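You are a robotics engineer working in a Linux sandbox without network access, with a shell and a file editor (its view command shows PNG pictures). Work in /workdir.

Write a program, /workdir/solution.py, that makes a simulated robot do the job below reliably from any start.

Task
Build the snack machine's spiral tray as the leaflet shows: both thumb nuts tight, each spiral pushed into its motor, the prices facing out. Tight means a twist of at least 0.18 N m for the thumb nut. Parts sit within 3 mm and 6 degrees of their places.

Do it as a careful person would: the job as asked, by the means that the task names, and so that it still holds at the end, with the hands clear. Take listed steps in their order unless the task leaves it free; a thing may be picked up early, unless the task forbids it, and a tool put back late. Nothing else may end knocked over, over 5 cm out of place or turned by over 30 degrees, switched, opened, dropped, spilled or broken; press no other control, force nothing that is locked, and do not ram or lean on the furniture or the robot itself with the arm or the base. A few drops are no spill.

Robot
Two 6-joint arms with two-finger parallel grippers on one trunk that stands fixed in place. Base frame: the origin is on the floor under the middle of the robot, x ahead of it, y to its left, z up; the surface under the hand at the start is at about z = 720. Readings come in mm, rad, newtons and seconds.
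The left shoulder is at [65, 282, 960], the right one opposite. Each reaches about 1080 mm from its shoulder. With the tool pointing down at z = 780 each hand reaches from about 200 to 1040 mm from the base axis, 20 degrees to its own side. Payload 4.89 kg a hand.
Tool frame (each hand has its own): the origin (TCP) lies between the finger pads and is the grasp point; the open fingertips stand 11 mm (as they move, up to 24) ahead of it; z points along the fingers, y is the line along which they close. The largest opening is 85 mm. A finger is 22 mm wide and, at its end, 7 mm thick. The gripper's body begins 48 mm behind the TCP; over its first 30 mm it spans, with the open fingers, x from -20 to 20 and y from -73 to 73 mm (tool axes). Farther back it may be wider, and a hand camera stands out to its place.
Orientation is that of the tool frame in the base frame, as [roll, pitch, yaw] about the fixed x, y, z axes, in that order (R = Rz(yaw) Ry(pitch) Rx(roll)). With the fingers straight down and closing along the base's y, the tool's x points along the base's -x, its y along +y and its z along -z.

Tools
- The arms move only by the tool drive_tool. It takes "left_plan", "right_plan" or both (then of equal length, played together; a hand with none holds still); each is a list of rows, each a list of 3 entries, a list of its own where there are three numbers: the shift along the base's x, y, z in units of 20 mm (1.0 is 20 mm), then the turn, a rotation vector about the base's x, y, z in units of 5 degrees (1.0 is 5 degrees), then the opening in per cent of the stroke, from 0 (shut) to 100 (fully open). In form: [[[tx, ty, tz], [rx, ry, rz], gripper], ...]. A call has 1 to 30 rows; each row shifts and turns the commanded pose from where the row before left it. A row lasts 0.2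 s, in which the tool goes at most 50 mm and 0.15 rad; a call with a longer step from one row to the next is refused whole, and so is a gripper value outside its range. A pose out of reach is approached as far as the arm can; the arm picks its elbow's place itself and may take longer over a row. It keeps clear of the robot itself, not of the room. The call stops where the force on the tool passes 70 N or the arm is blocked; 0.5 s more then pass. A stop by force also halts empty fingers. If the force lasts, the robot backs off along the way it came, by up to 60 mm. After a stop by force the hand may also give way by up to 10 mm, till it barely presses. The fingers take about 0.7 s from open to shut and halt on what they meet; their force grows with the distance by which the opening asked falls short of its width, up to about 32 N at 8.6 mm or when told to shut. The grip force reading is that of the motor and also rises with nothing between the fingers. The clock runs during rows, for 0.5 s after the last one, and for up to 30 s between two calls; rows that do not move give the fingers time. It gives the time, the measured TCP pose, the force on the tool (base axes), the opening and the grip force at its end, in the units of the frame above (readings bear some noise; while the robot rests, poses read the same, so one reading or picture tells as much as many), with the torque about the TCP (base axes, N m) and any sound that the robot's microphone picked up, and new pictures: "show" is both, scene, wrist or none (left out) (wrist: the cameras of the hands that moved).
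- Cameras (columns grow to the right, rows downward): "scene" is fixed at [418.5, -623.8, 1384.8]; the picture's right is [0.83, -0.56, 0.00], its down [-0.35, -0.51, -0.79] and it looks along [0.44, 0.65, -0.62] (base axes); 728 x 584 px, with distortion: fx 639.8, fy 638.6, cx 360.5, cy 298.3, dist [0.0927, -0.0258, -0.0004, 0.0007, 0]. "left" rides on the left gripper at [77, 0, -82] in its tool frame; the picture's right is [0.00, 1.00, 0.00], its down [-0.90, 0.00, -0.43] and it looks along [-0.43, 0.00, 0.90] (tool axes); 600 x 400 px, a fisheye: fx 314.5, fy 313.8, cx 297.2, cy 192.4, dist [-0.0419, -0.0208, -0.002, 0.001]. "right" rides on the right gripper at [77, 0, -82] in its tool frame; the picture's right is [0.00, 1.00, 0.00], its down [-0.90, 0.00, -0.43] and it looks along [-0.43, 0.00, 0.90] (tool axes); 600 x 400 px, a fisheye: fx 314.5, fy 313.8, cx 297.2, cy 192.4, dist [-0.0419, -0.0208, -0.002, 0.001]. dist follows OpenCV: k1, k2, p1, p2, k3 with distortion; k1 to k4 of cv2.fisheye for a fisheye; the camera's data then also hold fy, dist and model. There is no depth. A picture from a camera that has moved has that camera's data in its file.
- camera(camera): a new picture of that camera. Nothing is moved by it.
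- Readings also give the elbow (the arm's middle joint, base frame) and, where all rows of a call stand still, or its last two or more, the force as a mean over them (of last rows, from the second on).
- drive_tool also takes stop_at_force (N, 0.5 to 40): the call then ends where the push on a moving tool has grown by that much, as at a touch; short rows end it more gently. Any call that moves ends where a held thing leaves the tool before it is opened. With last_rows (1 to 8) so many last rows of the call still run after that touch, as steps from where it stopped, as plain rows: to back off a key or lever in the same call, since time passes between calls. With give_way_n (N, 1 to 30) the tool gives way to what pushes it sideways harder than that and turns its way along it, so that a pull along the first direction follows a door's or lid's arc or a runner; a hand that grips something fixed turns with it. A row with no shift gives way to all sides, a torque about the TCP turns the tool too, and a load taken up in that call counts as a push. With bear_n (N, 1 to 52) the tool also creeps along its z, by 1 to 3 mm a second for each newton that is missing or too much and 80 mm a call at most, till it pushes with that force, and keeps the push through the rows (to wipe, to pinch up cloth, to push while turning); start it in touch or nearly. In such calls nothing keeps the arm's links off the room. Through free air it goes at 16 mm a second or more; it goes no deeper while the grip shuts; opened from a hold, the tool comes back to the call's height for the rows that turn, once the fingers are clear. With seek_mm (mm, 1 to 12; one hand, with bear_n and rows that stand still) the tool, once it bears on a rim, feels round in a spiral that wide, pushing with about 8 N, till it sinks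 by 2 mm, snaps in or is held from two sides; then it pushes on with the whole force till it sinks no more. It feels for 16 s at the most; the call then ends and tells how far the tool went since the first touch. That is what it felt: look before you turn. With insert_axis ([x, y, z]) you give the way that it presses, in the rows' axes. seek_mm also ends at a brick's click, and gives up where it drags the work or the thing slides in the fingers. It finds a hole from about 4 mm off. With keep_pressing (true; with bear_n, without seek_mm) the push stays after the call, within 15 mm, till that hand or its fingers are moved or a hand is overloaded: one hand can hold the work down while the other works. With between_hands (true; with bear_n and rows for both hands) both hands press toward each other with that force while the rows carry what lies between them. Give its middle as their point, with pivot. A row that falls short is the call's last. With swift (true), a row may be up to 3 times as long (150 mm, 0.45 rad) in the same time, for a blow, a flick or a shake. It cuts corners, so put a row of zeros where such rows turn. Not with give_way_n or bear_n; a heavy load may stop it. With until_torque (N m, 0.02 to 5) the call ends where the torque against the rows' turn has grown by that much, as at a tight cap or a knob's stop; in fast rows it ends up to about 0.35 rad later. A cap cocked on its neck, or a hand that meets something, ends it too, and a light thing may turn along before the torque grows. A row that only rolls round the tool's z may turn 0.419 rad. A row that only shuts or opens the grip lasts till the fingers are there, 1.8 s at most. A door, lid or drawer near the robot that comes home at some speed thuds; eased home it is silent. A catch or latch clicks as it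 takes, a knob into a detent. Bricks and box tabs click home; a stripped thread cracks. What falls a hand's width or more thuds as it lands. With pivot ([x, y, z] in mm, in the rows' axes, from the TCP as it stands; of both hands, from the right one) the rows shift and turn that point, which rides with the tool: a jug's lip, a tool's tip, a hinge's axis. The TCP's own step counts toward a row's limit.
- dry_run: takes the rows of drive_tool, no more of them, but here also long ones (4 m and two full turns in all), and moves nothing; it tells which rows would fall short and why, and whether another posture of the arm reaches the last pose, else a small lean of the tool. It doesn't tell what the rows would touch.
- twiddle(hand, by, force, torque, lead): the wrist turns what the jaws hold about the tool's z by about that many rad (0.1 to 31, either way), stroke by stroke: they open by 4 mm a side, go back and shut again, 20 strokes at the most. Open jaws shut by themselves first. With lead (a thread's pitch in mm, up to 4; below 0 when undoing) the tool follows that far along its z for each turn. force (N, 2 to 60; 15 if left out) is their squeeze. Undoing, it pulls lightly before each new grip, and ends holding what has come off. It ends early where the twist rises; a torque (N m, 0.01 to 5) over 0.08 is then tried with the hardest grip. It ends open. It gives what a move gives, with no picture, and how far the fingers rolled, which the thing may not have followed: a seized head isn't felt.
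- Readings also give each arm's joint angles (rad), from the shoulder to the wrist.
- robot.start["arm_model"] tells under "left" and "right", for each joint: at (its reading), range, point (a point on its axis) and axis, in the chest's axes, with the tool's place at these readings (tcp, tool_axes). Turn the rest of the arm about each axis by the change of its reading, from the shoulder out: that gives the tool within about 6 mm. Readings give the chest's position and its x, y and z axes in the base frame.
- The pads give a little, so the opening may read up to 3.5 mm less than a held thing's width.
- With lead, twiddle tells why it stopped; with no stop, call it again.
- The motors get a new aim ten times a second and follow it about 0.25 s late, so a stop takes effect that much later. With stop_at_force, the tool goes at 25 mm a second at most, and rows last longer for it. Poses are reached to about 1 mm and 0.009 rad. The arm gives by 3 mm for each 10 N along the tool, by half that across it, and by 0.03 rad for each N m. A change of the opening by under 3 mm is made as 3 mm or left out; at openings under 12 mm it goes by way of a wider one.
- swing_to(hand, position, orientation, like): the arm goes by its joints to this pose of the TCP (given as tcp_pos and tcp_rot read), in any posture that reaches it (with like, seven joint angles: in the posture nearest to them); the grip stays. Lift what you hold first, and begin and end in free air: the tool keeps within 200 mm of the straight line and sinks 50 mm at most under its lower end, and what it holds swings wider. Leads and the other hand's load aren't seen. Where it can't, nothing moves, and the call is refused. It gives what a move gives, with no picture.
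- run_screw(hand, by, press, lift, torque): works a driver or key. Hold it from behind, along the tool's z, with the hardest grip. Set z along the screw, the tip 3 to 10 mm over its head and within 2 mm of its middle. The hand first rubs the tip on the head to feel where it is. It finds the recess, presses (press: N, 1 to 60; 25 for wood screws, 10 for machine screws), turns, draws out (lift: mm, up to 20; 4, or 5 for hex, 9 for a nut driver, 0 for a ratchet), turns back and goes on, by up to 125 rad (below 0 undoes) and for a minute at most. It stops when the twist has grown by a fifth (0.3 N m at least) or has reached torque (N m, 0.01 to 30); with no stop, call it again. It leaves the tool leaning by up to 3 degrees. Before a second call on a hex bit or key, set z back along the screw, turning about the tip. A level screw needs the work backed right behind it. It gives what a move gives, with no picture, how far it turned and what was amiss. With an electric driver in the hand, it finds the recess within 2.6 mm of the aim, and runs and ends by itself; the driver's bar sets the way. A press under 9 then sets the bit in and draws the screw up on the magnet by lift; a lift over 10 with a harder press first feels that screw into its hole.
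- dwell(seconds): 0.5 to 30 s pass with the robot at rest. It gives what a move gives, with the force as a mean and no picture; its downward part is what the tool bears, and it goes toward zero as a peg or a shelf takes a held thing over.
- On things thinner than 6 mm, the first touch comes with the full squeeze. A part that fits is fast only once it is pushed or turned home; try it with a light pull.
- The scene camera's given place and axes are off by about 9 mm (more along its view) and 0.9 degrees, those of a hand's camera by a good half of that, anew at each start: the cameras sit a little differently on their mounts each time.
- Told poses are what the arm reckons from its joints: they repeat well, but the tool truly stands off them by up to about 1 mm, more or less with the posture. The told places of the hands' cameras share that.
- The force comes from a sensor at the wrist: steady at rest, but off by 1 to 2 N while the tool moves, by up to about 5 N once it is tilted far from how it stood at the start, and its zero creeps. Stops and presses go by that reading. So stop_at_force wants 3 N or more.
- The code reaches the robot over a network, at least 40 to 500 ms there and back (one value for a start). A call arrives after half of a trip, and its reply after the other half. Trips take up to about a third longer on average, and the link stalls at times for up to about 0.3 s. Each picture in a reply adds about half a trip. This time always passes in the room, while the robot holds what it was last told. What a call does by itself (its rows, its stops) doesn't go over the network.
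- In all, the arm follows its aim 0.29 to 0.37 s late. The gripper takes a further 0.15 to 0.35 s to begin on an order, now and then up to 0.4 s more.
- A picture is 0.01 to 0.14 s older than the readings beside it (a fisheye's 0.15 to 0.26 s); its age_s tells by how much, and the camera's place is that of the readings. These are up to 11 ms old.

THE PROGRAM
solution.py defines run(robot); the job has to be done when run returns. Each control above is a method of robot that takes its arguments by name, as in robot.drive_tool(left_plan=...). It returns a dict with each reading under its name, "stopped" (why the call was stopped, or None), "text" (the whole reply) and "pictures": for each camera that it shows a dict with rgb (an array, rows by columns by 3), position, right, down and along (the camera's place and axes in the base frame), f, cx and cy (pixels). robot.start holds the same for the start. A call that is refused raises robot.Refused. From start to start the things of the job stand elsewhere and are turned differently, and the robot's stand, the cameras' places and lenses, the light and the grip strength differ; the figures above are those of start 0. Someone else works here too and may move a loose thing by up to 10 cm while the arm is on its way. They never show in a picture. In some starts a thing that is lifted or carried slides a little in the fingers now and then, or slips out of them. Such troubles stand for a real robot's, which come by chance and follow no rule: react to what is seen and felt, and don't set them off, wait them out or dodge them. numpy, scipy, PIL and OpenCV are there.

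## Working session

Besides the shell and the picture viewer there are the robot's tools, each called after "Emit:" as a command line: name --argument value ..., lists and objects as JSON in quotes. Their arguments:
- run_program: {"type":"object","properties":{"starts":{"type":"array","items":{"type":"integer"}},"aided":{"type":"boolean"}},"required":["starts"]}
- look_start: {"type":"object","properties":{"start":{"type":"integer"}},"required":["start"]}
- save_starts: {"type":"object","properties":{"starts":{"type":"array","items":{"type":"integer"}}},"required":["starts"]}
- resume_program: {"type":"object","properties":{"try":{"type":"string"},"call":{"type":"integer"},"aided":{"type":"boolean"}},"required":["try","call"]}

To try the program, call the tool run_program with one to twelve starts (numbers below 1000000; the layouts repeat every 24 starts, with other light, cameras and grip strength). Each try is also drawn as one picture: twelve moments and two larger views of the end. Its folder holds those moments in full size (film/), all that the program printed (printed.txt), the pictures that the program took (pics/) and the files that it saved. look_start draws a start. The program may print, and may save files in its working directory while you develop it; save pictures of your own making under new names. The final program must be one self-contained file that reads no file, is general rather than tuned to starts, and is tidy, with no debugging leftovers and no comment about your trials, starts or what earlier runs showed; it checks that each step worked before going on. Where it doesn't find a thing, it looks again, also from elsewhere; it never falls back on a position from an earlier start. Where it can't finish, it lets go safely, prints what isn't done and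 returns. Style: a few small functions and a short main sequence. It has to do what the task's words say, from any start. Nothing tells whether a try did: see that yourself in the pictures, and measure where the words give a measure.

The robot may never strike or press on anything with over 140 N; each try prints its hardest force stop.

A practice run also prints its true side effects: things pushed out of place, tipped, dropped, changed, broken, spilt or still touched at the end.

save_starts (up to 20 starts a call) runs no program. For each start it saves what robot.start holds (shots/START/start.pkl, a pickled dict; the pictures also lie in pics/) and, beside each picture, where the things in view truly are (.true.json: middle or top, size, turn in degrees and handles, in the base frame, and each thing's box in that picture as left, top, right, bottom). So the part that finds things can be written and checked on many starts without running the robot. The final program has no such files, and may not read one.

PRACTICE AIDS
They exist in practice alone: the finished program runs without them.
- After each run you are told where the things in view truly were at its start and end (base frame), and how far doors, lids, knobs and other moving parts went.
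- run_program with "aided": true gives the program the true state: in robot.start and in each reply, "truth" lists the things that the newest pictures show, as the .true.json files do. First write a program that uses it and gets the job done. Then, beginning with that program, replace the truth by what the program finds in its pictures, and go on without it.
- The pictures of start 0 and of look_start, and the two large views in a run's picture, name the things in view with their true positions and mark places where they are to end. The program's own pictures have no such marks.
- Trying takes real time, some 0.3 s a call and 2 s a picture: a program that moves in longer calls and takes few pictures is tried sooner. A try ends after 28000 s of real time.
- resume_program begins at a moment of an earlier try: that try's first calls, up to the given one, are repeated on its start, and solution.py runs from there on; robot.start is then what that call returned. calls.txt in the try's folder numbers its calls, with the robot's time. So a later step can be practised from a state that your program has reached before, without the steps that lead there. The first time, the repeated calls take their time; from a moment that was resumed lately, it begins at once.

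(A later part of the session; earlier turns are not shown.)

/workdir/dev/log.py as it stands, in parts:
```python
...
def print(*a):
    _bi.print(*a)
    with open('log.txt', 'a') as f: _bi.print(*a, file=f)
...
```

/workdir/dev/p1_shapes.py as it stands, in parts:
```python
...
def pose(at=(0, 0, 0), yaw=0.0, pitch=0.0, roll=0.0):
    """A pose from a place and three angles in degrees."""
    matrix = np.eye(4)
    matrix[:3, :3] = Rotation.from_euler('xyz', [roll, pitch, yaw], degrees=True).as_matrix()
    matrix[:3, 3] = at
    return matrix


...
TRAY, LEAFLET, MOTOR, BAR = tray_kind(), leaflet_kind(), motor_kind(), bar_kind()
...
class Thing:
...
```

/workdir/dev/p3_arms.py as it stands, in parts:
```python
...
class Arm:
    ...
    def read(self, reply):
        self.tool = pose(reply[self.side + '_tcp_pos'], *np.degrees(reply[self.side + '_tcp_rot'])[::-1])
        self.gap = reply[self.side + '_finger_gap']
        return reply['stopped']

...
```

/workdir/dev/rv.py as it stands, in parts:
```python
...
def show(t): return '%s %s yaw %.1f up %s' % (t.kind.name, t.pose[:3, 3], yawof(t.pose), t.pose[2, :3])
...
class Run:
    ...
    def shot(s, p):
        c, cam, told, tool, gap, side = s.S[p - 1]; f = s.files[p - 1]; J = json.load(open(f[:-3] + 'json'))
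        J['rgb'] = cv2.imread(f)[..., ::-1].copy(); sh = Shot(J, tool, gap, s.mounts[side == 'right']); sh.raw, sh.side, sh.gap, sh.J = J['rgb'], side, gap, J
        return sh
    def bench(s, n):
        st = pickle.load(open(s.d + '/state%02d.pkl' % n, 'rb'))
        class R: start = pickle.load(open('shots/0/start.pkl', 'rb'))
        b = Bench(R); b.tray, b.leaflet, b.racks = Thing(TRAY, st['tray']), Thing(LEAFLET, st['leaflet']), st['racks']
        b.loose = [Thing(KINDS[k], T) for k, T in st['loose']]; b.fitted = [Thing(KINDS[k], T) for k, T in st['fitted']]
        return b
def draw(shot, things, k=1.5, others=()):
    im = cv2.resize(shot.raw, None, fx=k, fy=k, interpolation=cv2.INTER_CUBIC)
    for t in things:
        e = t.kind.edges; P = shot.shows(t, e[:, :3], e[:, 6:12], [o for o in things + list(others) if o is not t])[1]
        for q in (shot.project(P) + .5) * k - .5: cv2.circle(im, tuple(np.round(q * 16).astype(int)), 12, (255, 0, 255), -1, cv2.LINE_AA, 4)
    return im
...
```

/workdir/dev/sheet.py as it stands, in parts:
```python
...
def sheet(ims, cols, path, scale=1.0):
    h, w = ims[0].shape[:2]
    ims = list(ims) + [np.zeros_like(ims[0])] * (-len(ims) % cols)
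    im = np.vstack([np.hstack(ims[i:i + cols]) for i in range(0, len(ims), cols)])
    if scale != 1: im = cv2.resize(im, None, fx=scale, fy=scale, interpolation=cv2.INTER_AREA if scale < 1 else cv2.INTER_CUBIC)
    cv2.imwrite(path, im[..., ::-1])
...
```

```bash
cd /workdir && cat dev/p3_arms.py; sed -n 272,305p dev/p4_job.py
```

```text
# ---------------------------------------------------------------- the arms

DOWN, CAMERA = pose(pitch=180), np.array([77, 0, -82])
OPEN, SPARE = 85.0, 9.0    # the widest opening; how much wider than a thing the jaws open


class Trouble(Exception):
    """A step did not work."""


class Arm:
    def __init__(self, robot, side):
        self.robot, self.side, self.sign = robot, side, 1 if side == 'left' else -1
        self.base = np.array([60, 420 * self.sign, 960])
        self.park = pose((450, 500 * self.sign, 1000)) @ DOWN
        self.mount, self.opening = UPRIGHT, OPEN
        self.load = np.zeros((1, 3))    # the corners of the held thing, in the tool's frame
        self.read(robot.start)

    def read(self, reply):
        self.tool = pose(reply[self.side + '_tcp_pos'], *np.degrees(reply[self.side + '_tcp_rot'])[::-1])
        self.gap = reply[self.side + '_finger_gap']
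        return reply['stopped']

    def posture(self, tool):
        """For a tool pose: how far the arm stretches, the hand's roll, and the wrist's joints."""
        centre = tool[:3, 3] - 242 * tool[:3, 2] - self.base
        heading = np.arctan2(centre[1], centre[0]) + self.sign * np.arcsin(134 / max(134, norm(centre[:2])))
        across = np.array([-np.sin(heading), np.cos(heading), 0])
        link = unit(np.cross(tool[:3, 2], across))
        joints = centre - np.array([0 * link, 100 * link, 100 * link + 134 * self.sign * -across])
        return norm(joints[2]), np.arctan2(-link @ tool[:3, 1], -link @ tool[:3, 0]), joints + self.base

    def reaches(self, tool):
        stretch, roll, _ = self.posture(tool)
        return stretch < 808 and abs(roll) < 2.9

    def path(self, start, goal, count):
        """Poses on the straight way, turning the way round that the wrist can follow."""
        rolls = np.linspace(self.posture(start)[1], self.posture(goal)[1], count + 1)
        for share, roll in zip(np.linspace(0, 1, count + 1), rolls):
            frame = start + share * (goal - start)
            z = unit(frame[:3, 2])
            y = unit(np.cross(z, X))
            frame[:3, :3] = np.column_stack([np.cross(y, z), y, z])
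            yield frame @ pose(yaw=np.degrees(self.posture(frame)[1] - roll))

    def hang(self, start, goal):
        """How far the hand and its load reach under the TCP on the way between two poses."""
        points = np.vstack([corners(hand_boxes(self.gap)), self.load])
        return max(-(points @ frame[2, :3]).min() for frame in self.path(start, goal, 12))

    def steps(self, start, goal, stride):
        turn = max(norm(offset(*pair)[3:]) for pair in pairwise(self.path(start, goal, 8)))
        count = np.ceil(max(8 * turn / 0.12, norm(offset(start, goal)[:3]) / stride) - 0.001)
        return [offset(*pair) for pair in pairwise(self.path(start, goal, int(count)))]

    def drive(self, steps, **options):
        """Plays the steps as rows. Returns why the arm was stopped, if it was."""
        rows = [[list(s[:3] / 20), list(np.degrees(s[3:]) / 5), self.opening / OPEN * 100] for s in steps]
        for first in range(0, len(rows), 30):
            reply = self.robot.drive_tool(**{self.side + '_plan': rows[first:first + 30]}, **options)
            if self.read(reply):
                return reply['stopped']
        return None

    def move(self, *way, stride=40):
        """Goes through free air by these poses and comes to rest."""
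        steps = [step for pair in pairwise((self.tool, *way)) for step in self.steps(*pair, stride)]
        stopped = self.drive(steps + [np.zeros(6)] * 2)
        if stopped or norm(offset(self.tool, way[-1])[:3]) > 12:
            raise Trouble(f'the {self.side} arm did not arrive ({stopped})')

    def settle(self, goal):
        """Goes to the pose and takes out what the arm misses it by."""
        self.move(goal, stride=15)
        for _ in range(4):
            miss = offset(self.tool, goal)
            if norm(miss * [1, 1, 0.3, 30, 30, 60]) < 0.35:
                break
            self.drive([0.6 * miss, np.zeros(6)])

    def feel(self, shift, force, stride=2.0):
        """Shifts the tool until it touches something. Returns how much of the way is left."""
        start, count = self.tool, int(norm(shift) / stride) + 1
        self.drive([np.r_[shift / count, 0, 0, 0]] * count, stop_at_force=force)
        return norm(shift) - offset(start, self.tool)[:3] @ unit(shift)

    def seek(self):
        """Feels round for the hole on whose rim the held thing bears."""
        self.drive([np.zeros(6)] * 2, bear_n=8, seek_mm=3, insert_axis=[0, 0, -1])

    def jaws(self, opening):
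        self.opening, self.load = min(opening, OPEN), self.load * (opening == 0)
        self.drive([np.zeros(6)])

    def holds(self, width):
        return self.opening == 0 and self.gap > width / 2

    def rise(self, height):
        self.move(raised(self.tool, height), stride=20)

    def shoot(self):
        picture = self.robot.camera(camera=self.side)['pictures'][self.side]
        return Shot(picture, self.tool, self.gap, self.mount)


def upward(tool):
    """The steepest way along the faces of the pads."""
    return unit(Z - tool[2, 1] * tool[:3, 1])


def backed(tool, length):
    return pose(length * upward(tool)) @ tool


def clearance(arm, tool, opening, obstacles, ground=TABLE):
    """How far the hand and the wrist stay from the obstacle points, up to 20 mm; 0 if under the ground."""
    back = inv(tool)
    joints = apply(back, arm.posture(tool)[2])
    boxes = np.vstack([hand_boxes(opening), [block((100, 100, 100), joint) for joint in joints]])
    if apply(tool, corners(boxes))[:, 2].min() < ground:
        return 0.0
    points, room = apply(back, obstacles), 20.0
    for group in (boxes[:6], boxes[6:11], boxes[11:]):
        near = ((points > group.min((0, 1)) - room) & (points < group.max((0, 1)) + room)).all(1)
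        room = min(room, distance(points[near], group))
    return room


# ---------------------------------------------------------------- the table and what is on it

PARTS = {BAR: 1, DIVIDER: 3, **{tag: 1 for tag in TAGS.values()}, MOTOR: 4, NUT: 2, SPIRAL: 4}
SURVEY = {'left': [(640, 200), (780, 170), (640, 400), (720, 560), (880, 400), (900, 560)],
          'right': [(640, -60), (640, -300), (760, -180), (880, -90), (900, -330)]}
SIGHT_LINES = [np.array([-x, y, 1]) for x, y in ((0.18, 0), (0.53, 0), (0.27, 0.53), (0.27, -0.53))]
TRACKING, UNMOVED = (8, 8, 0.4, 0.001, 0.001, 0.05), (0.01, 0.01, 0.4, 0.001, 0.001, 0.0001)


class Bench:
    """The two arms and what they have seen of the things on the table."""

    def __init__(self, robot):
        self.arms = [Arm(robot, side) for side in SURVEY]
        self.active = self.tray = self.leaflet = self.handled = None
        self.loose, self.fitted, self.racks = [], [], np.zeros((0, 3))
        self.refuted = []    # things that were not there at a closer look
        self.mishaps = []    # things as they were when there was trouble with them
        self.misses = []     # tool poses from which a carry failed

    def things(self, without=None):
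        return [t for t in [self.tray, self.leaflet] + self.fitted + self.loose if t not in (None, without)]

    def obstacles(self, without=None):
        """Points on everything but the table top and the tray's floor, and under the fitted bar."""
        points = [t.points()[TRAY.skin[:, 2] > FLOOR] if t is self.tray else t.points() for t in self.things(without)]
        points += [apply(raised(t.pose, -drop), BAR.skin) for t in self.fitted if t.kind is BAR for drop in (16, 32)]
        return np.vstack(points + [self.racks])

    def way_out(self, arm, tool, height):
        """Poses that lead up to that height over the table and back from the leaflet."""
        top = raised(tool, max(0, TABLE + height - tool[2, 3]))
        while arm.posture(top)[0] > 808:
            top[:2, 3] += 5 * unit(arm.base[:2] - top[:2, 3])
        if self.leaflet is None:
            return [top]
        beyond = max(0, apply(inv(self.leaflet.pose), top[:3, 3])[0] + max(90, norm(arm.load, axis=1).max() - 20))
        return [top, pose(-beyond * self.leaflet.pose[:3, 0]) @ top]

    def fly(self, arm, goal):
        height = max(130 if arm.opening else 175, 115 + arm.hang(arm.tool, goal))
        arm.move(*self.way_out(arm, arm.tool, height), *self.way_out(arm, goal, height)[::-1], goal)

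    def bring(self, arm, goal):
        """Takes one arm to a pose in free air, with the other one out of its way."""
        if self.active is not arm:
            idle = self.arms[arm is self.arms[0]]
            self.fly(idle, idle.park)
            self.active = arm
        self.fly(arm, goal)

    def shoot_from(self, arm, tool):
        arm.opening = OPEN
        self.bring(arm, tool)
        return arm.shoot()

    def viewpoints(self, arm, target, heights):
        """Yields tool poses with the target in clear view, each with the way from it to the camera."""
        outward = np.degrees(np.arctan2(*(target - arm.base)[1::-1]))
        leaflet = self.leaflet.points() if self.leaflet else np.zeros((0, 3))
        for yaw, lean, sight, height in product(range(0, 360, 45), (0, 30), SIGHT_LINES, heights):
            tool = pose(height * Z, outward, -lean) @ pose(yaw=yaw) @ DOWN
            eye, ray = apply(tool, CAMERA), tool[:3, :3] @ sight
            back = ray / ray[2] * (TABLE + eye[2] - target[2])
            tool[:3, 3] += target + back - eye
            if arm.reaches(tool) and clearance(arm, tool, OPEN, leaflet) > 15:
                yield tool, back

    def look_at(self, thing, sides):
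        """Close shots of a thing, from as near to these directions as one of the arms gets."""
        target, others = thing.pose[:3, 3] + 0.6 * thing.kind.half_height(thing.pose) * Z, self.things(thing)

        def hidden(back):
            return any(shaded(*np.split(apply(inv(t.pose), [target + back, target]), 2), t.kind.boxes)[0]
                       for t in others)

        def choice(arm):
            views = [(tool, back, norm(back) / 100 + 0.15 * abs(arm.posture(tool)[1]) + 4 * (1 + tool[2, 2])
                      + 2 * hidden(back)) for tool, back in self.viewpoints(arm, target, (135, 200))]
            picks = [min(((cost - 8 * unit(back) @ unit(side), tool) for tool, back, cost in views),
                         key=lambda v: v[0], default=(np.inf, None)) for side in sides]
            return sum(cost for cost, _ in picks) + 0.5 * (arm is not self.active), arm, picks

        cost, arm, picks = min(map(choice, self.arms), key=lambda c: c[0])
        return [self.shoot_from(arm, tool) for _, tool in picks if cost < np.inf]

    def load(self):
        return self.fitted + [thing for thing in self.loose if lies_on(self.tray, thing)]

    def shift_tray(self, frame):
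        """Notes a new pose of the tray; what lies on it goes along."""
        for thing in self.load():
            thing.pose = frame @ inv(self.tray.pose) @ thing.pose
        self.tray.pose = frame

    def follow_tray(self, shots, held=()):
        """Measures the tray anew in shots that show it, or the motors and the bar fitted to it."""
        whole = copy(TRAY)
        whole.edges = np.vstack([TRAY.edges] + [moved(t.kind.edges, inv(self.tray.pose) @ t.pose)
                                                for t in self.fitted if t.kind in (MOTOR, BAR)])

        def track(guess, spread, slack):
            level = Thing(whole, pose((*guess.pose[:2, 3], TABLE), np.degrees(np.arctan2(*guess.pose[1::-1, 0]))))
            load = [Thing(t.kind, level.pose @ inv(self.tray.pose) @ t.pose) for t in self.load()]
            return fit(shots, level, spread, [level, *load, *held], slack)

        still, near, far = (track(self.tray, *how) for how in ((UNMOVED, 1), (TRACKING, 3), (TRACKING, 9)))
        tray, share = far if far[1] > near[1] + 0.05 else near
        # One poor shot tells less about the tray than the earlier ones did.
        if len(shots) == 1 and share < min(0.65, still[1] + 0.08):
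            tray = still[0]
        if share < 0.6:
            found, better = track(next(Overview(shots).guesses(TRAY, UPRIGHT)), TRACKING, 5)
            tray, share = (found, better) if better > share + 0.08 else (tray, share)
        if share < 0.36:
            raise Trouble('the tray is not where it was')
        self.shift_tray(tray.pose)

    def calibrate(self, arm, shots):
        """Finds the tray if need be, and how the arm's camera truly sits."""
        self.tray = self.tray or find_tray(shots)
        if self.tray is None:
            raise Trouble('the tray is not in view')
        views = list(self.viewpoints(arm, self.tray.pose[:3, 3], (180,)))
        for roll in (-1.5, 0, 1.5, 2.7):
            tool = min(views, key=lambda v: abs(arm.posture(v[0])[1] - roll) + norm(v[1]) / 50 + 6 * v[0][2, 2])[0]
            shots = shots + [self.shoot_from(arm, tool)]
        points = apply(self.tray.pose, TRAY.edges[:, :3])
        mount, frame, residual = calibrate([s for s in shots if s.sees(points).mean() > 0.4], self.tray)
        if residual > 0.5:
            self.tray = None
            raise Trouble('the shots of the tray do not agree')
        arm.mount, self.tray.pose = mount, frame
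        for shot in shots:
            shot.camera = shot.told @ mount
        return shots

    def wanted(self, kind):
        return PARTS[kind] - sum(t.kind is kind for t in self.fitted)

    def track_down(self, lost):
        """Looks closely all round the place of a mishap. Returns the shots and the likeliest pose."""
        shots = self.look_at(lost, [Z + 0.6 * side for side in (X, Y, -X, -Y)])
        others = [t for t in self.things(self.handled) if not among(t, [lost])]
        return shots, search(shots, lost, 110, others)[0]

    def survey(self, yaw=0):
        """Looks for the loose things all over the table, and closely where there were mishaps."""
        shots, expected = [], self.loose + [self.leaflet] * bool(self.leaflet)
        for arm in sorted(self.arms, key=lambda arm: arm is not (self.active or self.arms[0])):
            own = []
            for spot in SURVEY[arm.side]:
                tool = pose((*spot, TABLE), yaw * arm.sign) @ DOWN
                own.append(self.shoot_from(arm, self.way_out(arm, tool, 265)[0]))
            shots += self.calibrate(arm, own) if arm.mount is UPRIGHT else own
        self.follow_tray(best_shots(shots, self.tray, self.load(), 3))
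        if self.handled:
            self.mishaps = [t for t in self.mishaps if not among(t, [self.handled], 40)] + [copy(self.handled)]
        for lost in [t for t in self.mishaps if self.wanted(t.kind)][-3:]:
            close, found = self.track_down(lost)
            shots, expected = shots + close, [found] + expected
        overview = Overview(shots)
        self.leaflet = (detect(overview, LEAFLET, 1, [self.tray], expected) or [self.leaflet])[0]
        self.racks, self.loose = find_racks(overview, self.tray), []
        for kind in PARTS:
            self.loose += detect(overview, kind, self.wanted(kind), self.things(), expected, self.refuted)

    def examine(self, thing):
        """Looks at both broad sides of a thing, or else at its ends, to find how it lies and faces."""
        axes = [thing.pose[:3, i] for i in np.argsort(thing.kind.size)]
        level = [unit(axis * [1, 1, 0]) for axis in axes if abs(axis[2]) < 0.8]
        self.handled, fits, shots = thing, [], []
        for side in (level[0] + 0.3 * level[-1], 0.5 * level[0] - 0.8 * level[-1]):
            pair = self.look_at(thing, [Z + 0.55 * side, Z - 0.55 * side])
            if lies_on(self.tray, thing):
                self.follow_tray(pair)
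            fits.append(identify(pair, thing, self.things(thing)))
            shots += pair
            if fits[-1][1] > LIKELY:
                break
        else:
            found, score = search(shots, thing, 60, self.things(thing))
            fits.append((found, score / MARGIN))
        seen, score = max(fits, key=lambda f: f[1])
        if score < DOUBTFUL + 0.03:
            self.refuted.append(copy(thing))
            raise Trouble(f'the {thing.kind.name} is not where it was')
        thing.pose = seen.pose

def in_hand(thing, hop, held, shots, trust=0.15):
    """The held thing as the shots show it: as it was gripped, unless it is seen to have slid."""
    arm = hop.arm
    if not arm.holds(hop.width):
        raise Trouble(f'the {thing.kind.name} slipped out')
    axes = arm.tool[:3, :3]
    seen, share = fit(shots, Thing(thing.kind, arm.tool @ held), GRIPPED, axes=axes, slack=2)
    slides = [pose(12 * Z, pitch=turn) @ pose((drop - 12) * Z) for drop in (0, 5, 10) for turn in (0, 10, -10)]
    fits = [fit(shots, Thing(thing.kind, arm.tool @ slide @ held), SLIDING, axes=axes, slack=slack)
            for slide in (slides if share < 0.5 else slides[:1]) for slack in (1, 3)]
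    slid, better = max(fits, key=lambda f: f[1] - 0.006 * apart(seen.pose, f[0].pose))
    return slid if better > share + trust else seen


def hand_over(bench, thing, hop, held):
    """Passes the thing to the other hand in free air. Returns its pose in that hand's frame."""
    giver, taker, frame = hop.arm, hop.onward.arm, meeting(hop, hop.onward)
    bench.bring(giver, frame @ hop.grasp)
    tool, bench.active, taker.opening = frame @ hop.onward.grasp, None, hop.onward.width + SPARE
    leaving = taker
    try:
        taker.move(tool @ pose(-150 * Z), tool @ pose(-LIFT * Z))
        seen = in_hand(thing, hop, held, [giver.shoot(), taker.shoot()], 0.05)
        held = grip(seen, hop.onward, -(seen.pose @ hop.onward.grasp)[:3, 2])
        leaving = giver
        return held
    finally:
        leaving.jaws(leaving.gap + SPARE)
        leaving.move(leaving.tool @ pose(-LIFT * Z), leaving.tool @ pose(-150 * Z), stride=20)


def sight(bench, thing, hop, held, trust=0.15):
    """Measures the tray and the held thing in one picture. Returns the thing's pose in the tool."""
```

```bash
cd /workdir && cat dev/rv.py dev/log.py; grep -n "BAR\|^TRAY" dev/p1_shapes.py
```

```text
import sys, glob, pickle, json, time, os, copy
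sys.path.insert(0, 'dev')
exec(''.join(open('dev/%s.py' % f).read() for f in ('p1_shapes', 'p2_vision', 'p3_arms', 'p4_job')))
from sheet import sheet
np.set_printoptions(precision=2, suppress=True, linewidth=170)
KINDS = {k.name: k for k in [TRAY, LEAFLET, MOTOR, BAR, NUT, SPIRAL, DIVIDER, *TAGS.values()]}
def yawof(T): return np.degrees(np.arctan2(T[1, 0], T[0, 0]))
def show(t): return '%s %s yaw %.1f up %s' % (t.kind.name, t.pose[:3, 3], yawof(t.pose), t.pose[2, :3])
def deg(o): return o * [1, 1, 1, 57.3, 57.3, 57.3]
class Run:
    def __init__(s, d):
        s.d = d if '/' in d else glob.glob('runs/' + d + '*')[0]; s.S = pickle.load(open(s.d + '/shots.pkl', 'rb'))
        s.files = sorted((f for f in glob.glob(s.d + '/pics/*.png') if not os.path.basename(f).startswith('000') and 'scene' not in f), key=lambda f: int(os.path.basename(f).split('_')[0]))[-len(s.S):]
        s.states = sorted(glob.glob(s.d + '/state*.pkl')); s.mounts = pickle.load(open(s.states[-1], 'rb'))['mounts']
    def shot(s, p):
        c, cam, told, tool, gap, side = s.S[p - 1]; f = s.files[p - 1]; J = json.load(open(f[:-3] + 'json'))
        J['rgb'] = cv2.imread(f)[..., ::-1].copy(); sh = Shot(J, tool, gap, s.mounts[side == 'right']); sh.raw, sh.side, sh.gap, sh.J = J['rgb'], side, gap, J
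        return sh
    def bench(s, n):
        st = pickle.load(open(s.d + '/state%02d.pkl' % n, 'rb'))
        class R: start = pickle.load(open('shots/0/start.pkl', 'rb'))
        b = Bench(R); b.tray, b.leaflet, b.racks = Thing(TRAY, st['tray']), Thing(LEAFLET, st['leaflet']), st['racks']
        b.loose = [Thing(KINDS[k], T) for k, T in st['loose']]; b.fitted = [Thing(KINDS[k], T) for k, T in st['fitted']]
        return b
def draw(shot, things, k=1.5, others=()):
    im = cv2.resize(shot.raw, None, fx=k, fy=k, interpolation=cv2.INTER_CUBIC)
    for t in things:
        e = t.kind.edges; P = shot.shows(t, e[:, :3], e[:, 6:12], [o for o in things + list(others) if o is not t])[1]
        for q in (shot.project(P) + .5) * k - .5: cv2.circle(im, tuple(np.round(q * 16).astype(int)), 12, (255, 0, 255), -1, cv2.LINE_AA, 4)
    return im
def crop(shot, things, at, r=60, k=3, others=()):
    return cv2.getRectSubPix(draw(shot, things, k, others), (int(2 * r * k), int(2 * r * k)), tuple((shot.project(np.array(at, float)[None])[0] + .5) * k - .5))


# ---- dev logging
import time as _time, pickle as _pickle, traceback as _tb
np.set_printoptions(precision=1, suppress=True, linewidth=200)
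_state = dict(t=0.0, calls=-2, pics=0)
def _yaw(T): return round(float(np.degrees(np.arctan2(T[1, 0], T[0, 0]))), 1)
def _d(o): return o * [1, 1, 1, 57.3, 57.3, 57.3]
def _s(v):
    if isinstance(v, Thing): return '%s%s y%.1f up%.2f' % (v.kind.name, v.pose[:3, 3], _yaw(v.pose), v.pose[2, 2]) + (' r%.0f' % roll_of(v.pose) if v.kind is SPIRAL else '')
    if isinstance(v, Kind): return v.name
    if isinstance(v, Hop): return 'hop %.1f %s' % (v.cost, v.arm and '%s w%d goal%s y%d' % (v.arm.side, v.width, v.goal[:3, 3], _yaw(v.goal)))
    if isinstance(v, np.ndarray) and v.shape == (4, 4): return str(v[:3, 3])
    if isinstance(v, float): return '%.2f' % v
    if isinstance(v, (tuple, list)): return '(' + ', '.join(_s(x) for x in v) + ')'
    if isinstance(v, (Bench, Shot, Overview)): return ''
    if isinstance(v, Arm): return v.side[0]
    return str(v)
import builtins as _bi
_LINES = []
def _log(*a):
    with open('log.txt', 'a') as f: _bi.print('%4d c%d p%d' % (_state['t'], _state['calls'], _state['pics']), *a, file=f)
def print(*a):
    _bi.print(*a)
    with open('log.txt', 'a') as f: _bi.print(*a, file=f)
def _wrap(owner, name, text):
    g = globals(); f = getattr(owner, name) if owner else g[name]
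    def w(*a, **k):
        t0 = _time.process_time(); r = f(*a, **k); dt = _time.process_time() - t0
        s = text(r, *a, **k)
        if s is not None: _log(name, s, '[%.0fs]' % dt if dt > 3 else '')
        return r
    setattr(owner, name, w) if owner else g.__setitem__(name, w)
def _read(r, arm, reply):
    _state['t'] = reply['time_s']; arm.F = np.array(reply[arm.side + '_contact_force']); arm.M = np.array(reply[arm.side + '_moment']); _state['calls'] += 1
    x = [l for l in reply['text'].split('\n') if not l.startswith(('left', 'right', 'chest', 'time_s', 'stopped', 'stops so far')) and l.strip()] if _state['t'] else []
    if x or r and 'as much as was asked' not in r: return '%s %s' % ((r or '')[:90], ' | '.join(x)[:200])
def _shoot(r, arm): _state['pics'] += 1; _state['calls'] += 1; _SH.append((_state['calls'], r.camera, r.told, arm.tool, arm.gap, arm.side))
_SH = []
_wrap(Arm, 'read', _read); _wrap(Arm, 'shoot', _shoot)
_wrap(Arm, 'settle', lambda r, a, g: '%s err %s' % (g[:3, 3], _d(offset(g, a.tool))))
_wrap(Arm, 'feel', lambda r, a, s, f, *_, **k: '%s left %.1f F %s M %s gap %.1f' % (s, r, a.F, a.M * 100, a.gap))
_wrap(Arm, 'seek', lambda r, a: '%s F %s' % (a.tool[:3, 3], a.F))
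_wrap(Arm, 'jaws', lambda r, a, o: 'gap %.1f F %s' % (a.gap, a.F) if o == 0 else None)
_wrap(None, 'calibrate', lambda r, s, t: '%d shots mount %s res %.2f' % (len(s), _d(offset(UPRIGHT, r[0])), r[2]))
_wrap(Bench, 'survey', lambda r, b, *a: '\n    ' + '\n    '.join(_s(t) for t in b.things() if t not in b.fitted))
_wrap(None, 'shove', lambda r, b, t: _s(t))
_wrap(None, 'straighten', lambda r, b, t, s: _s(t))
_wrap(None, 'in_hand', lambda r, t, h, held, shots, *a: _flush(0) if len(shots) > 1 else None)
_wrap(None, 'search', lambda r, s, t, *a: _s(r))
_wrap(None, 'put_down', lambda r, b, t, *a: _s(t))
_wrap(None, 'plan', lambda r, b, t, s: _s(r) + (' >> %s at %s' % (_s(r.onward), r.onward.grasp[:3, 3]) if r.onward else '') + (' tilt %.0f at %s' % (np.degrees(np.arccos(-(t.pose @ r.grasp)[2, 2] * .99999)), r.grasp[:3, 3]) if r.arm else ''))
_wrap(None, 'free_shift', lambda r, b: str(r))
_ident, _fit, _judge = identify, fit, judge
import sys as _sys
def identify(*a):
    r = _ident(*a)
    if (n := _sys._getframe(1).f_code.co_name) in ('examine', 'inspect'): _log(n, _s(r), 'moved', _d(offset(a[1].pose, r[0].pose)))
    return r
def judge(*a, **k):
    r = _judge(*a, **k)
    if _sys._getframe(1).f_code.co_name in ('pick', 'inspect'): _log(a[1].kind.name, 'above %.2f' % r[1], _d(offset(a[1].pose, r[0].pose)))
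    return r
_notes = []
def fit(*a, **k):
    r = _fit(*a, **k); f = _sys._getframe(1); n = f.f_code.co_name
    if n == '<listcomp>': n = f.f_back.f_code.co_name
    if n in ('in_hand', 'track'):
        o = offset(a[1].pose, r[0].pose); ax = k.get('axes', AXES)
        _notes.append('%s %.2f %s' % (a[1].kind.name[:3], r[1], _d(np.r_[o[:3] @ ax, o[3:] @ ax])))
    return r
def _flush(r, *a):
    s = '; '.join(_notes if len(_notes) < 7 else _notes[:2] + ['..%d..' % len(_notes)] + _notes[-4:]); _notes.clear(); return s
_wrap(None, 'sight', _flush)
_ft = Bench.follow_tray
def _follow(b, shots, held=()):
    try: return _ft(b, shots, held)
    finally:
        if not held: _log('tray', _flush(0), _s(b.tray))
Bench.follow_tray = _follow
_install = install
def install(bench, kind, seat, **k):
    _log('=== install', kind.name, seat[:3, 3])
    _pickle.dump(dict(calls=_state['calls'], mounts=[a.mount for a in bench.arms], racks=bench.racks, tray=bench.tray.pose, leaflet=bench.leaflet.pose,
        loose=[(t.kind.name, t.pose) for t in bench.loose], fitted=[(t.kind.name, t.pose) for t in bench.fitted]), open('state%02d.pkl' % len(bench.fitted), 'wb'))
    return _install(bench, kind, seat, **k)
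_run = run
def run(robot):
    try: _run(robot)
    finally: _pickle.dump(_SH, open('shots.pkl', 'wb'))
319:TRAY, LEAFLET, MOTOR, BAR = tray_kind(), leaflet_kind(), motor_kind(), bar_kind()
```

```bash
cd /workdir && cat dev/p1_shapes.py | sed -n 95,351p
```

```text
    return np.sqrt((outside ** 2).sum(-1).min(0))


def distance(points, boxes):
    return gaps(points, boxes).min(initial=np.inf)


def shaded(eye, points, boxes):
    """Which of the points the boxes hide from the eye."""
    rays = points - eye + 1e-6
    cuts = (boxes[:, :, None] - eye) / rays
    enter, leave = cuts.min(1).max(-1), cuts.max(1).min(-1)
    return ((enter < leave) & (leave > 0) & (enter < 1 - 2 / norm(rays, axis=1))).any(0)


# ---------------------------------------------------------------- what the things look like

def edge(points, tangents, face, side=None, sign=0, shift=0.0, fillet=0.0):
    """Edge samples: place, direction, the normals of the two faces that meet there, whether the
    face on the left is the lighter (1) or darker (-1) side, a sideways shift and the rounding."""
    vectors = [points, unit(tangents), face, face if side is None else side]
    columns = [np.broadcast_to(v, points.shape) for v in vectors]
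    return np.column_stack(columns + [np.full(len(points), v) for v in (sign, shift, fillet)])


def line(start, end, face, side=None, spacing=4.0, **details):
    start, end = np.array(start, float), np.array(end, float)
    count = max(3, int(norm(end - start) / spacing) - 1)
    share = np.arange(1, count + 1)[:, None] / (count + 1)
    return edge(start + share * (end - start), end - start, face, side, **details)


def oblong(middle, along, across, sign=0):
    """The outline of a rectangle with these sides that faces along x across."""
    ring = [middle + (a * along + b * across) / 2 for a, b in ((-1, -1), (1, -1), (1, 1), (-1, 1))]
    face = unit(np.cross(along, across))
    return np.vstack([line(ring[i - 1], ring[i], face, sign=sign) for i in range(4)])


def circle(middle, face, radius, sign=0, rim=False, count=16):
    """A circle on a face; a rim also shows from the side."""
    angle = np.linspace(0, 2 * np.pi, count, endpoint=False)[:, None]
    out = np.cos(angle) * Y + np.sin(angle) * np.cross(face, Y)
    return edge(middle + radius * out, np.cross(face, out), face, out if rim else None, sign)


def cuboid(size, fillet, spacing=4.0):
    half = np.diag(size / 2 - 0.29 * fillet)
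    return np.vstack([line(a * half[i - 1] + b * half[i - 2] - half[i],
                           a * half[i - 1] + b * half[i - 2] + half[i],
                           a * AXES[i - 1], b * AXES[i - 2], spacing, fillet=fillet)
                      for i, a, b in product(range(3), (-1, 1), (-1, 1))])


def moved(edges, frame):
    vectors = edges[:, 3:12].reshape(-1, 3) @ frame[:3, :3].T
    return np.hstack([apply(frame, edges[:, :3]), vectors.reshape(-1, 9), edges[:, 12:]])


def coil():
    """Both borders of the outer half of the spiral's wire."""
    x = np.arange(-70, 64, 1.3)
    angle = 2 * np.pi * x / PITCH
    out = -np.column_stack([0 * x, np.cos(angle), np.sin(angle)])
    points = 23 * out + np.outer(x - 0.5, X)
    return np.vstack([edge(points, np.gradient(points, axis=0), out, shift=s) for s in (-1.3, 1.3)])


def patch(middle, along, across, count=4):
    """Colour samples over a rectangle: place and normal."""
    share = np.linspace(-0.5, 0.5, count)
    face = unit(np.cross(along, across))
    return np.array([np.r_[middle + a * along + b * across, face] for a, b in product(share, share)])


def sides(size, faces):
    """Colour samples over those faces of a cuboid that are given by their normals."""
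    return np.vstack([patch(face * size / 2, 0.7 * np.roll(face, 1) * size,
                            0.7 * np.roll(abs(face), 2) * size) for face in faces])


def dots(samples):
    """Colour samples from edge samples."""
    return np.hstack([samples[:, :3], samples[:, 9:12]])


UPRIGHT, ON_BACK, ON_SIDE = pose(), pose(pitch=90), pose(roll=90)
FLIPS = UPRIGHT, pose(yaw=180), pose(roll=180), pose(pitch=180)
SLIPS = -14, -7, 7, 14


@dataclass(eq=False)
class Kind:
    name: str
    size: np.ndarray
    edges: np.ndarray
    paint: list               # (colour, samples) pairs
    rests: tuple = (UPRIGHT,)  # the ways it can lie
    looks: tuple = FLIPS      # poses that are easily mistaken for each other
    slips: tuple = ()         # shifts that hardly change its looks
    twins: tuple = (UPRIGHT,)  # turns in which it fits just as well
    boxes: np.ndarray = None  # the room it takes, if not its size
    opaque: np.ndarray = None  # the room that hides what is behind it, if not all that it takes
    sketch: tuple = None      # level and edges to search by, if not those of its top
    yaws: tuple = (0, 180)    # the turns to search
    rack: float = 0.0         # height of its foot in its rack
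    holder: float = 0.0       # how high a rack or slot hides it when upright
    bites: tuple = ()         # how far the fingers may reach down it, best first
    depth: float = 0.0        # how far it sinks into its seat

    def __post_init__(self):
        self.boxes = np.array([block(self.size)] if self.boxes is None else self.boxes)
        self.opaque = self.boxes if self.opaque is None else np.array(self.opaque)
        self.skin = skin(self.boxes, 3 if len(self.boxes) < 4 else 4 if self.size[1] < 400 else 14)

    def half_height(self, frame):
        return 25 if self is SPIRAL else abs(frame[2, :3]) @ self.size / 2


LANES = {'blue': 112.5, 'purple': 37.5, 'orange': -37.5, 'green': -112.5}
CLIPS, STUDS = (75, 0, -75), (75, -75)
FLOOR = 6.0


def tray_kind():
    edges, paint = [], [('slate', patch(np.array([-10, 0, FLOOR]), 100 * X, 270 * Y, 8))]
    boxes = [box((-116, 115), (-156, 156), (0, FLOOR))]

    def socket(x, y, top, length, width):
        middle = np.array([x, y, top])
        edges.append(oblong(middle, (length + 5.1) * X, (width + 5.1) * Y, 1))
        edges.append(oblong(middle, length * X, width * Y, -1))
        boxes.append(block((length + 5.1, width + 5.1, top), (x, y, top / 2)))

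    for colour, y in LANES.items():
        socket(95, y, 19, 29.2, 47.2)
        socket(-108, y, 16, 6.2, 53.2)
        label = np.array([-84.7, y, FLOOR])
        edges.append(oblong(label, 12 * X, 56 * Y))
        paint.append((colour, patch(label, 8 * X, 52 * Y)))
    for y, (closed, opened) in product(CLIPS, ((63.1, 48.6), (-87.1, -72.6))):
        boxes.append(box((closed, opened), (y - 5.1, y + 5.1), (0, 23)))
        low, high = sorted((closed, opened))
        for side, sign in ((-5.1, 1), (-2.6, -1), (2.6, 1), (5.1, -1)):
            edges.append(line((low, y + side, 23), (high, y + side, 23), Z, sign=sign))
        for x, half, sign in ((closed, 5.1, 1), (closed - 2.5 * np.sign(closed), 2.6, -1)):
            edges.append(line((x, y - half, 23), (x, y + half, 23), Z, spacing=1.2, sign=-sign * np.sign(x)))
    for y in (-154.5, 154.5):
        boxes.append(block((231, 3, 28), (-0.5, y, 14)))
        edges.append(line((-112, y - 1.5 * np.sign(y), 27.5), (112, y - 1.5 * np.sign(y), 27.5), Z, spacing=8))
    for y in STUDS:
        boxes += [block((14, 14, 62), (95, y, 31)), block((6, 6, 86), (95, y, 43))]
    edges = np.vstack(edges)
    return Kind('tray', np.array([231, 312, 0]), edges[abs(edges[:, 0]) < 112], paint, looks=(UPRIGHT,),
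                boxes=boxes, sketch=(FLOOR, edges), yaws=(0, 360))


def leaflet_kind():
    up, foot = np.array([0.47, 0, 0.883]), 4.5 * Z
    plan = foot + 46 * up - 103.5 * Y
    edges = [oblong(foot + 148 * up, 296 * up, 420 * Y)[::3], oblong(plan, 70 * up, 93 * Y, -1)]
    paint = [('pale', patch(foot + 50 * up - 10 * Y, 70 * up, 60 * Y)), ('print', patch(plan, 55 * up, 75 * Y))]
    boxes = [box((x, x + 10), (-210, 210), (0, 24 + x * up[2] / up[0])) for x in range(0, 140, 10)]
    return Kind('leaflet', np.array([250, 420, 0]), np.vstack(edges), paint, boxes=boxes,
                looks=(UPRIGHT,), slips=[pose(y * Y) for y in range(-60, 61, 10)],
                sketch=(4.5, line(foot - 210 * Y, foot + 210 * Y, Z, spacing=8)), yaws=(-30, 30))


def motor_kind():
    size, socket = np.array([28, 46, 56]), np.array([-14, 0, -2.8])
    edges = [cuboid(size, 2.2), circle(socket, -X, 11, -1), circle(socket, -X, 5.4, count=8),
             oblong(np.array([-14, 0, 19.1]), 8.5 * Z, 33 * Y, -1)]
    edges += [circle(np.array([14, y, z]), X, 4.3, -1, count=8) for y in (-14.5, 14.5) for z in (-3.2, 20.2)]
    paint = [('pale', sides(size, [Y, -Y, Z, -Z])), ('red', dots(circle(socket, -X, 8.2))),
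             ('pale', dots(circle(socket + 28 * X, X, 7)))]
    return Kind('motor', size, np.vstack(edges), paint, (UPRIGHT, ON_BACK, ON_SIDE), bites=(26, 16), depth=13)


def bar_kind():
    size = np.array([30, 270, 12])
    holes = [circle(y * Y + 5.5 * face, face, 3.7) for y in STUDS for face in (Z, -Z)]
    return Kind('bar', size, np.vstack([cuboid(size, 1.0, 7)] + holes), [('steel', sides(size, [Z, -Z]))],
                (UPRIGHT, ON_BACK), (UPRIGHT,), [pose(y * Y) for y in SLIPS], FLIPS, bites=(9.5,), depth=24)


def nut_kind():
    edges = [circle(7.5 * Z, Z, 13.8, rim=True, count=32), circle(7.5 * Z, Z, 3.2, count=10),
             circle(-2.5 * Z, -Z, 13.8, rim=True, count=32)]
    paint = [dots(circle(z * Z, np.sign(z) * Z, r)) for z, r in ((7.5, 6), (7.5, 11), (-2.5, 11))]
    return Kind('nut', np.array([28, 28, 15]), np.vstack(edges), [('black', np.vstack(paint))],
                looks=FLIPS[::2], twins=[pose(yaw=a) for a in range(0, 360, 45)], yaws=(0, 1),
                bites=(11,), depth=6)


def spiral_kind():
    hub = [circle(76 * X, X, 24, rim=True, count=40), circle(70 * X, -X, 24, rim=True, count=40)]
    paint = np.vstack([dots(circle(x * X, X, 24, rim=True, count=24)) for x in (72, 74)]
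                      + [dots(circle(76 * X, X, 15, count=8)), dots(circle(70 * X, -X, 12, count=8))])
    wires = np.vstack([line((x, -20, 0), (x, 20, 0), Z, spacing=8) for x in range(-70, 66, 4)])
    looks = [pose(76 * X, yaw) @ pose(-76 * X, roll=roll) for yaw in (0, -8, 8) for roll in range(0, 360, 90)]
    kind = Kind('spiral', np.array([152, 50, 50]), np.vstack([coil()] + hub), [('dark', paint)], looks=looks,
                slips=[pose(x * X, roll=360 * x / PITCH) for x in SLIPS],
                boxes=[block((152, 50, 22)), block((152, 38, 38)), block((152, 22, 50))],
                opaque=[block((6, 42, 42), 73 * X)], sketch=(0, wires), yaws=(0, 360), rack=6, bites=(31, 28))
    kind.skin = np.vstack([circle(x * X, X, 25 if x < 77 else 4.5, count=40)[:, :3] for x in range(-76, 93, 4)])
    return kind


def divider_kind():
    size = np.array([144, 4, 52])
    return Kind('divider', size, cuboid(size, 0.5, 6), [('steel', sides(size, [Y, -Y, Z, -Z]))],
                (UPRIGHT, ON_SIDE), (UPRIGHT,), [pose(x * X) for x in SLIPS], FLIPS,
                rack=8, holder=27, bites=(14, 10), depth=17)


def tag_kind(colour):
    size, label = np.array([5, 52, 32]), np.array([-2.5, 0, 5.4])
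    edges = [cuboid(size, 1.0), oblong(label, 18 * Z, 45 * Y, 1)]
    paint = [(colour, sides(size, [Y, -Y, Z, -Z])), ('label', patch(label, 12 * Z, 40 * Y)),
             (colour, patch(label + 5 * X, 40 * Y, 12 * Z))]
    return Kind(colour + ' tag', size, np.vstack(edges), paint, (UPRIGHT, ON_BACK),
                rack=8, holder=19, bites=(16, 11), depth=10)


TRAY, LEAFLET, MOTOR, BAR = tray_kind(), leaflet_kind(), motor_kind(), bar_kind()
NUT, SPIRAL, DIVIDER = nut_kind(), spiral_kind(), divider_kind()
TAGS = {colour: tag_kind(colour) for colour in LANES}


@dataclass(eq=False)
class Thing:
    kind: Kind
    pose: np.ndarray
    leeway: float = 0.0    # how much wider the jaws open, if they are to turn it into this pose

    def points(self):
        return apply(self.pose, self.kind.skin)


def fingertip(gap):
    """How far the fingertips stand ahead of the TCP."""
    return np.sqrt(57 ** 2 - (gap / 2 - 6.3) ** 2) - 33


def hand_boxes(gap):
    """The gripper with its camera, in the tool frame. The two pads come first."""
    tip, half = fingertip(gap), gap / 2
    finger = [(11, (half, half + 7), (tip - 37, tip)), (11, (half + 7, half + 13), (tip - 45, tip - 7)),
              (14, (half, half + 33), (tip - 65, tip - 42)), (19, (10, 75), (-100, tip - 65))]
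    return np.array([box((-x, x), side * np.array(y), z) for x, y, z in finger for side in (1, -1)] + [
        box((-20, 20), (-30, 30), (-100, -48)), box((-56, 40), (-40, 40), (-200, -86)),
        box((40, 100), (-20, 20), (-120, -80))])


@cache
def hand_kind(gap):
    return Kind('hand', np.array([150, 400, 220]), None, [], boxes=hand_boxes(gap))
```

```bash
cd /workdir && cat > /tmp/a.py <<'E'
exec(open('dev/rv.py').read())
R=Run('034_start135'); b=R.bench(0)
print(show(b.tray))
ims=[]
bar=Thing(BAR,pose((807,162,732),0.5))
for p in (20,21,25,26,27,28):
    s=R.shot(p); print(p, s.side, s.camera[:3,3], s.camera[:3,2])
    ims.append(draw(s,[Thing(TRAY,pose((804.3,163.3,720),0.5))],1.1))
sheet(ims,3,'/tmp/s.png')
E
python /tmp/a.py; cat runs/034_start135/printed.txt | tail -30
```

```text
tray [806.4  164.86 720.16] yaw 0.5 up [ 0. -0.  1.]
20 right [739.8  160.18 941.6 ] [-0.3  0.3 -0.9]
21 right [542.42  55.92 941.64] [ 0.31  0.3  -0.9 ]
25 left [922.95 184.22 936.14] [-0.15 -0.41 -0.9 ]
26 left [706.61 108.59 936.37] [ 0.39  0.18 -0.9 ]
27 left [888.79  65.16 936.42] [ 0.14  0.41 -0.9 ]
28 left [750.89 259.5  936.11] [ 0.18 -0.4  -0.9 ]
Trouble: the jaws missed the bar.
Trouble: the bar does not go in.
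Trouble: the jaws missed the bar.
Trouble: the left arm did not arrive (stopped in row 4 (left hand): the held thing left the tool; the commanded pose is now the measured one).
Trouble: the jaws missed the bar.
Trouble: the jaws missed the bar.
Trouble: the bar does not go in.
Not done: the same step failed again and again. Still to fit: motor, motor, motor, motor, bar, nut, nut, spiral, spiral, spiral, spiral, divider, divider, divider, blue tag, purple tag, orange tag, green tag
```

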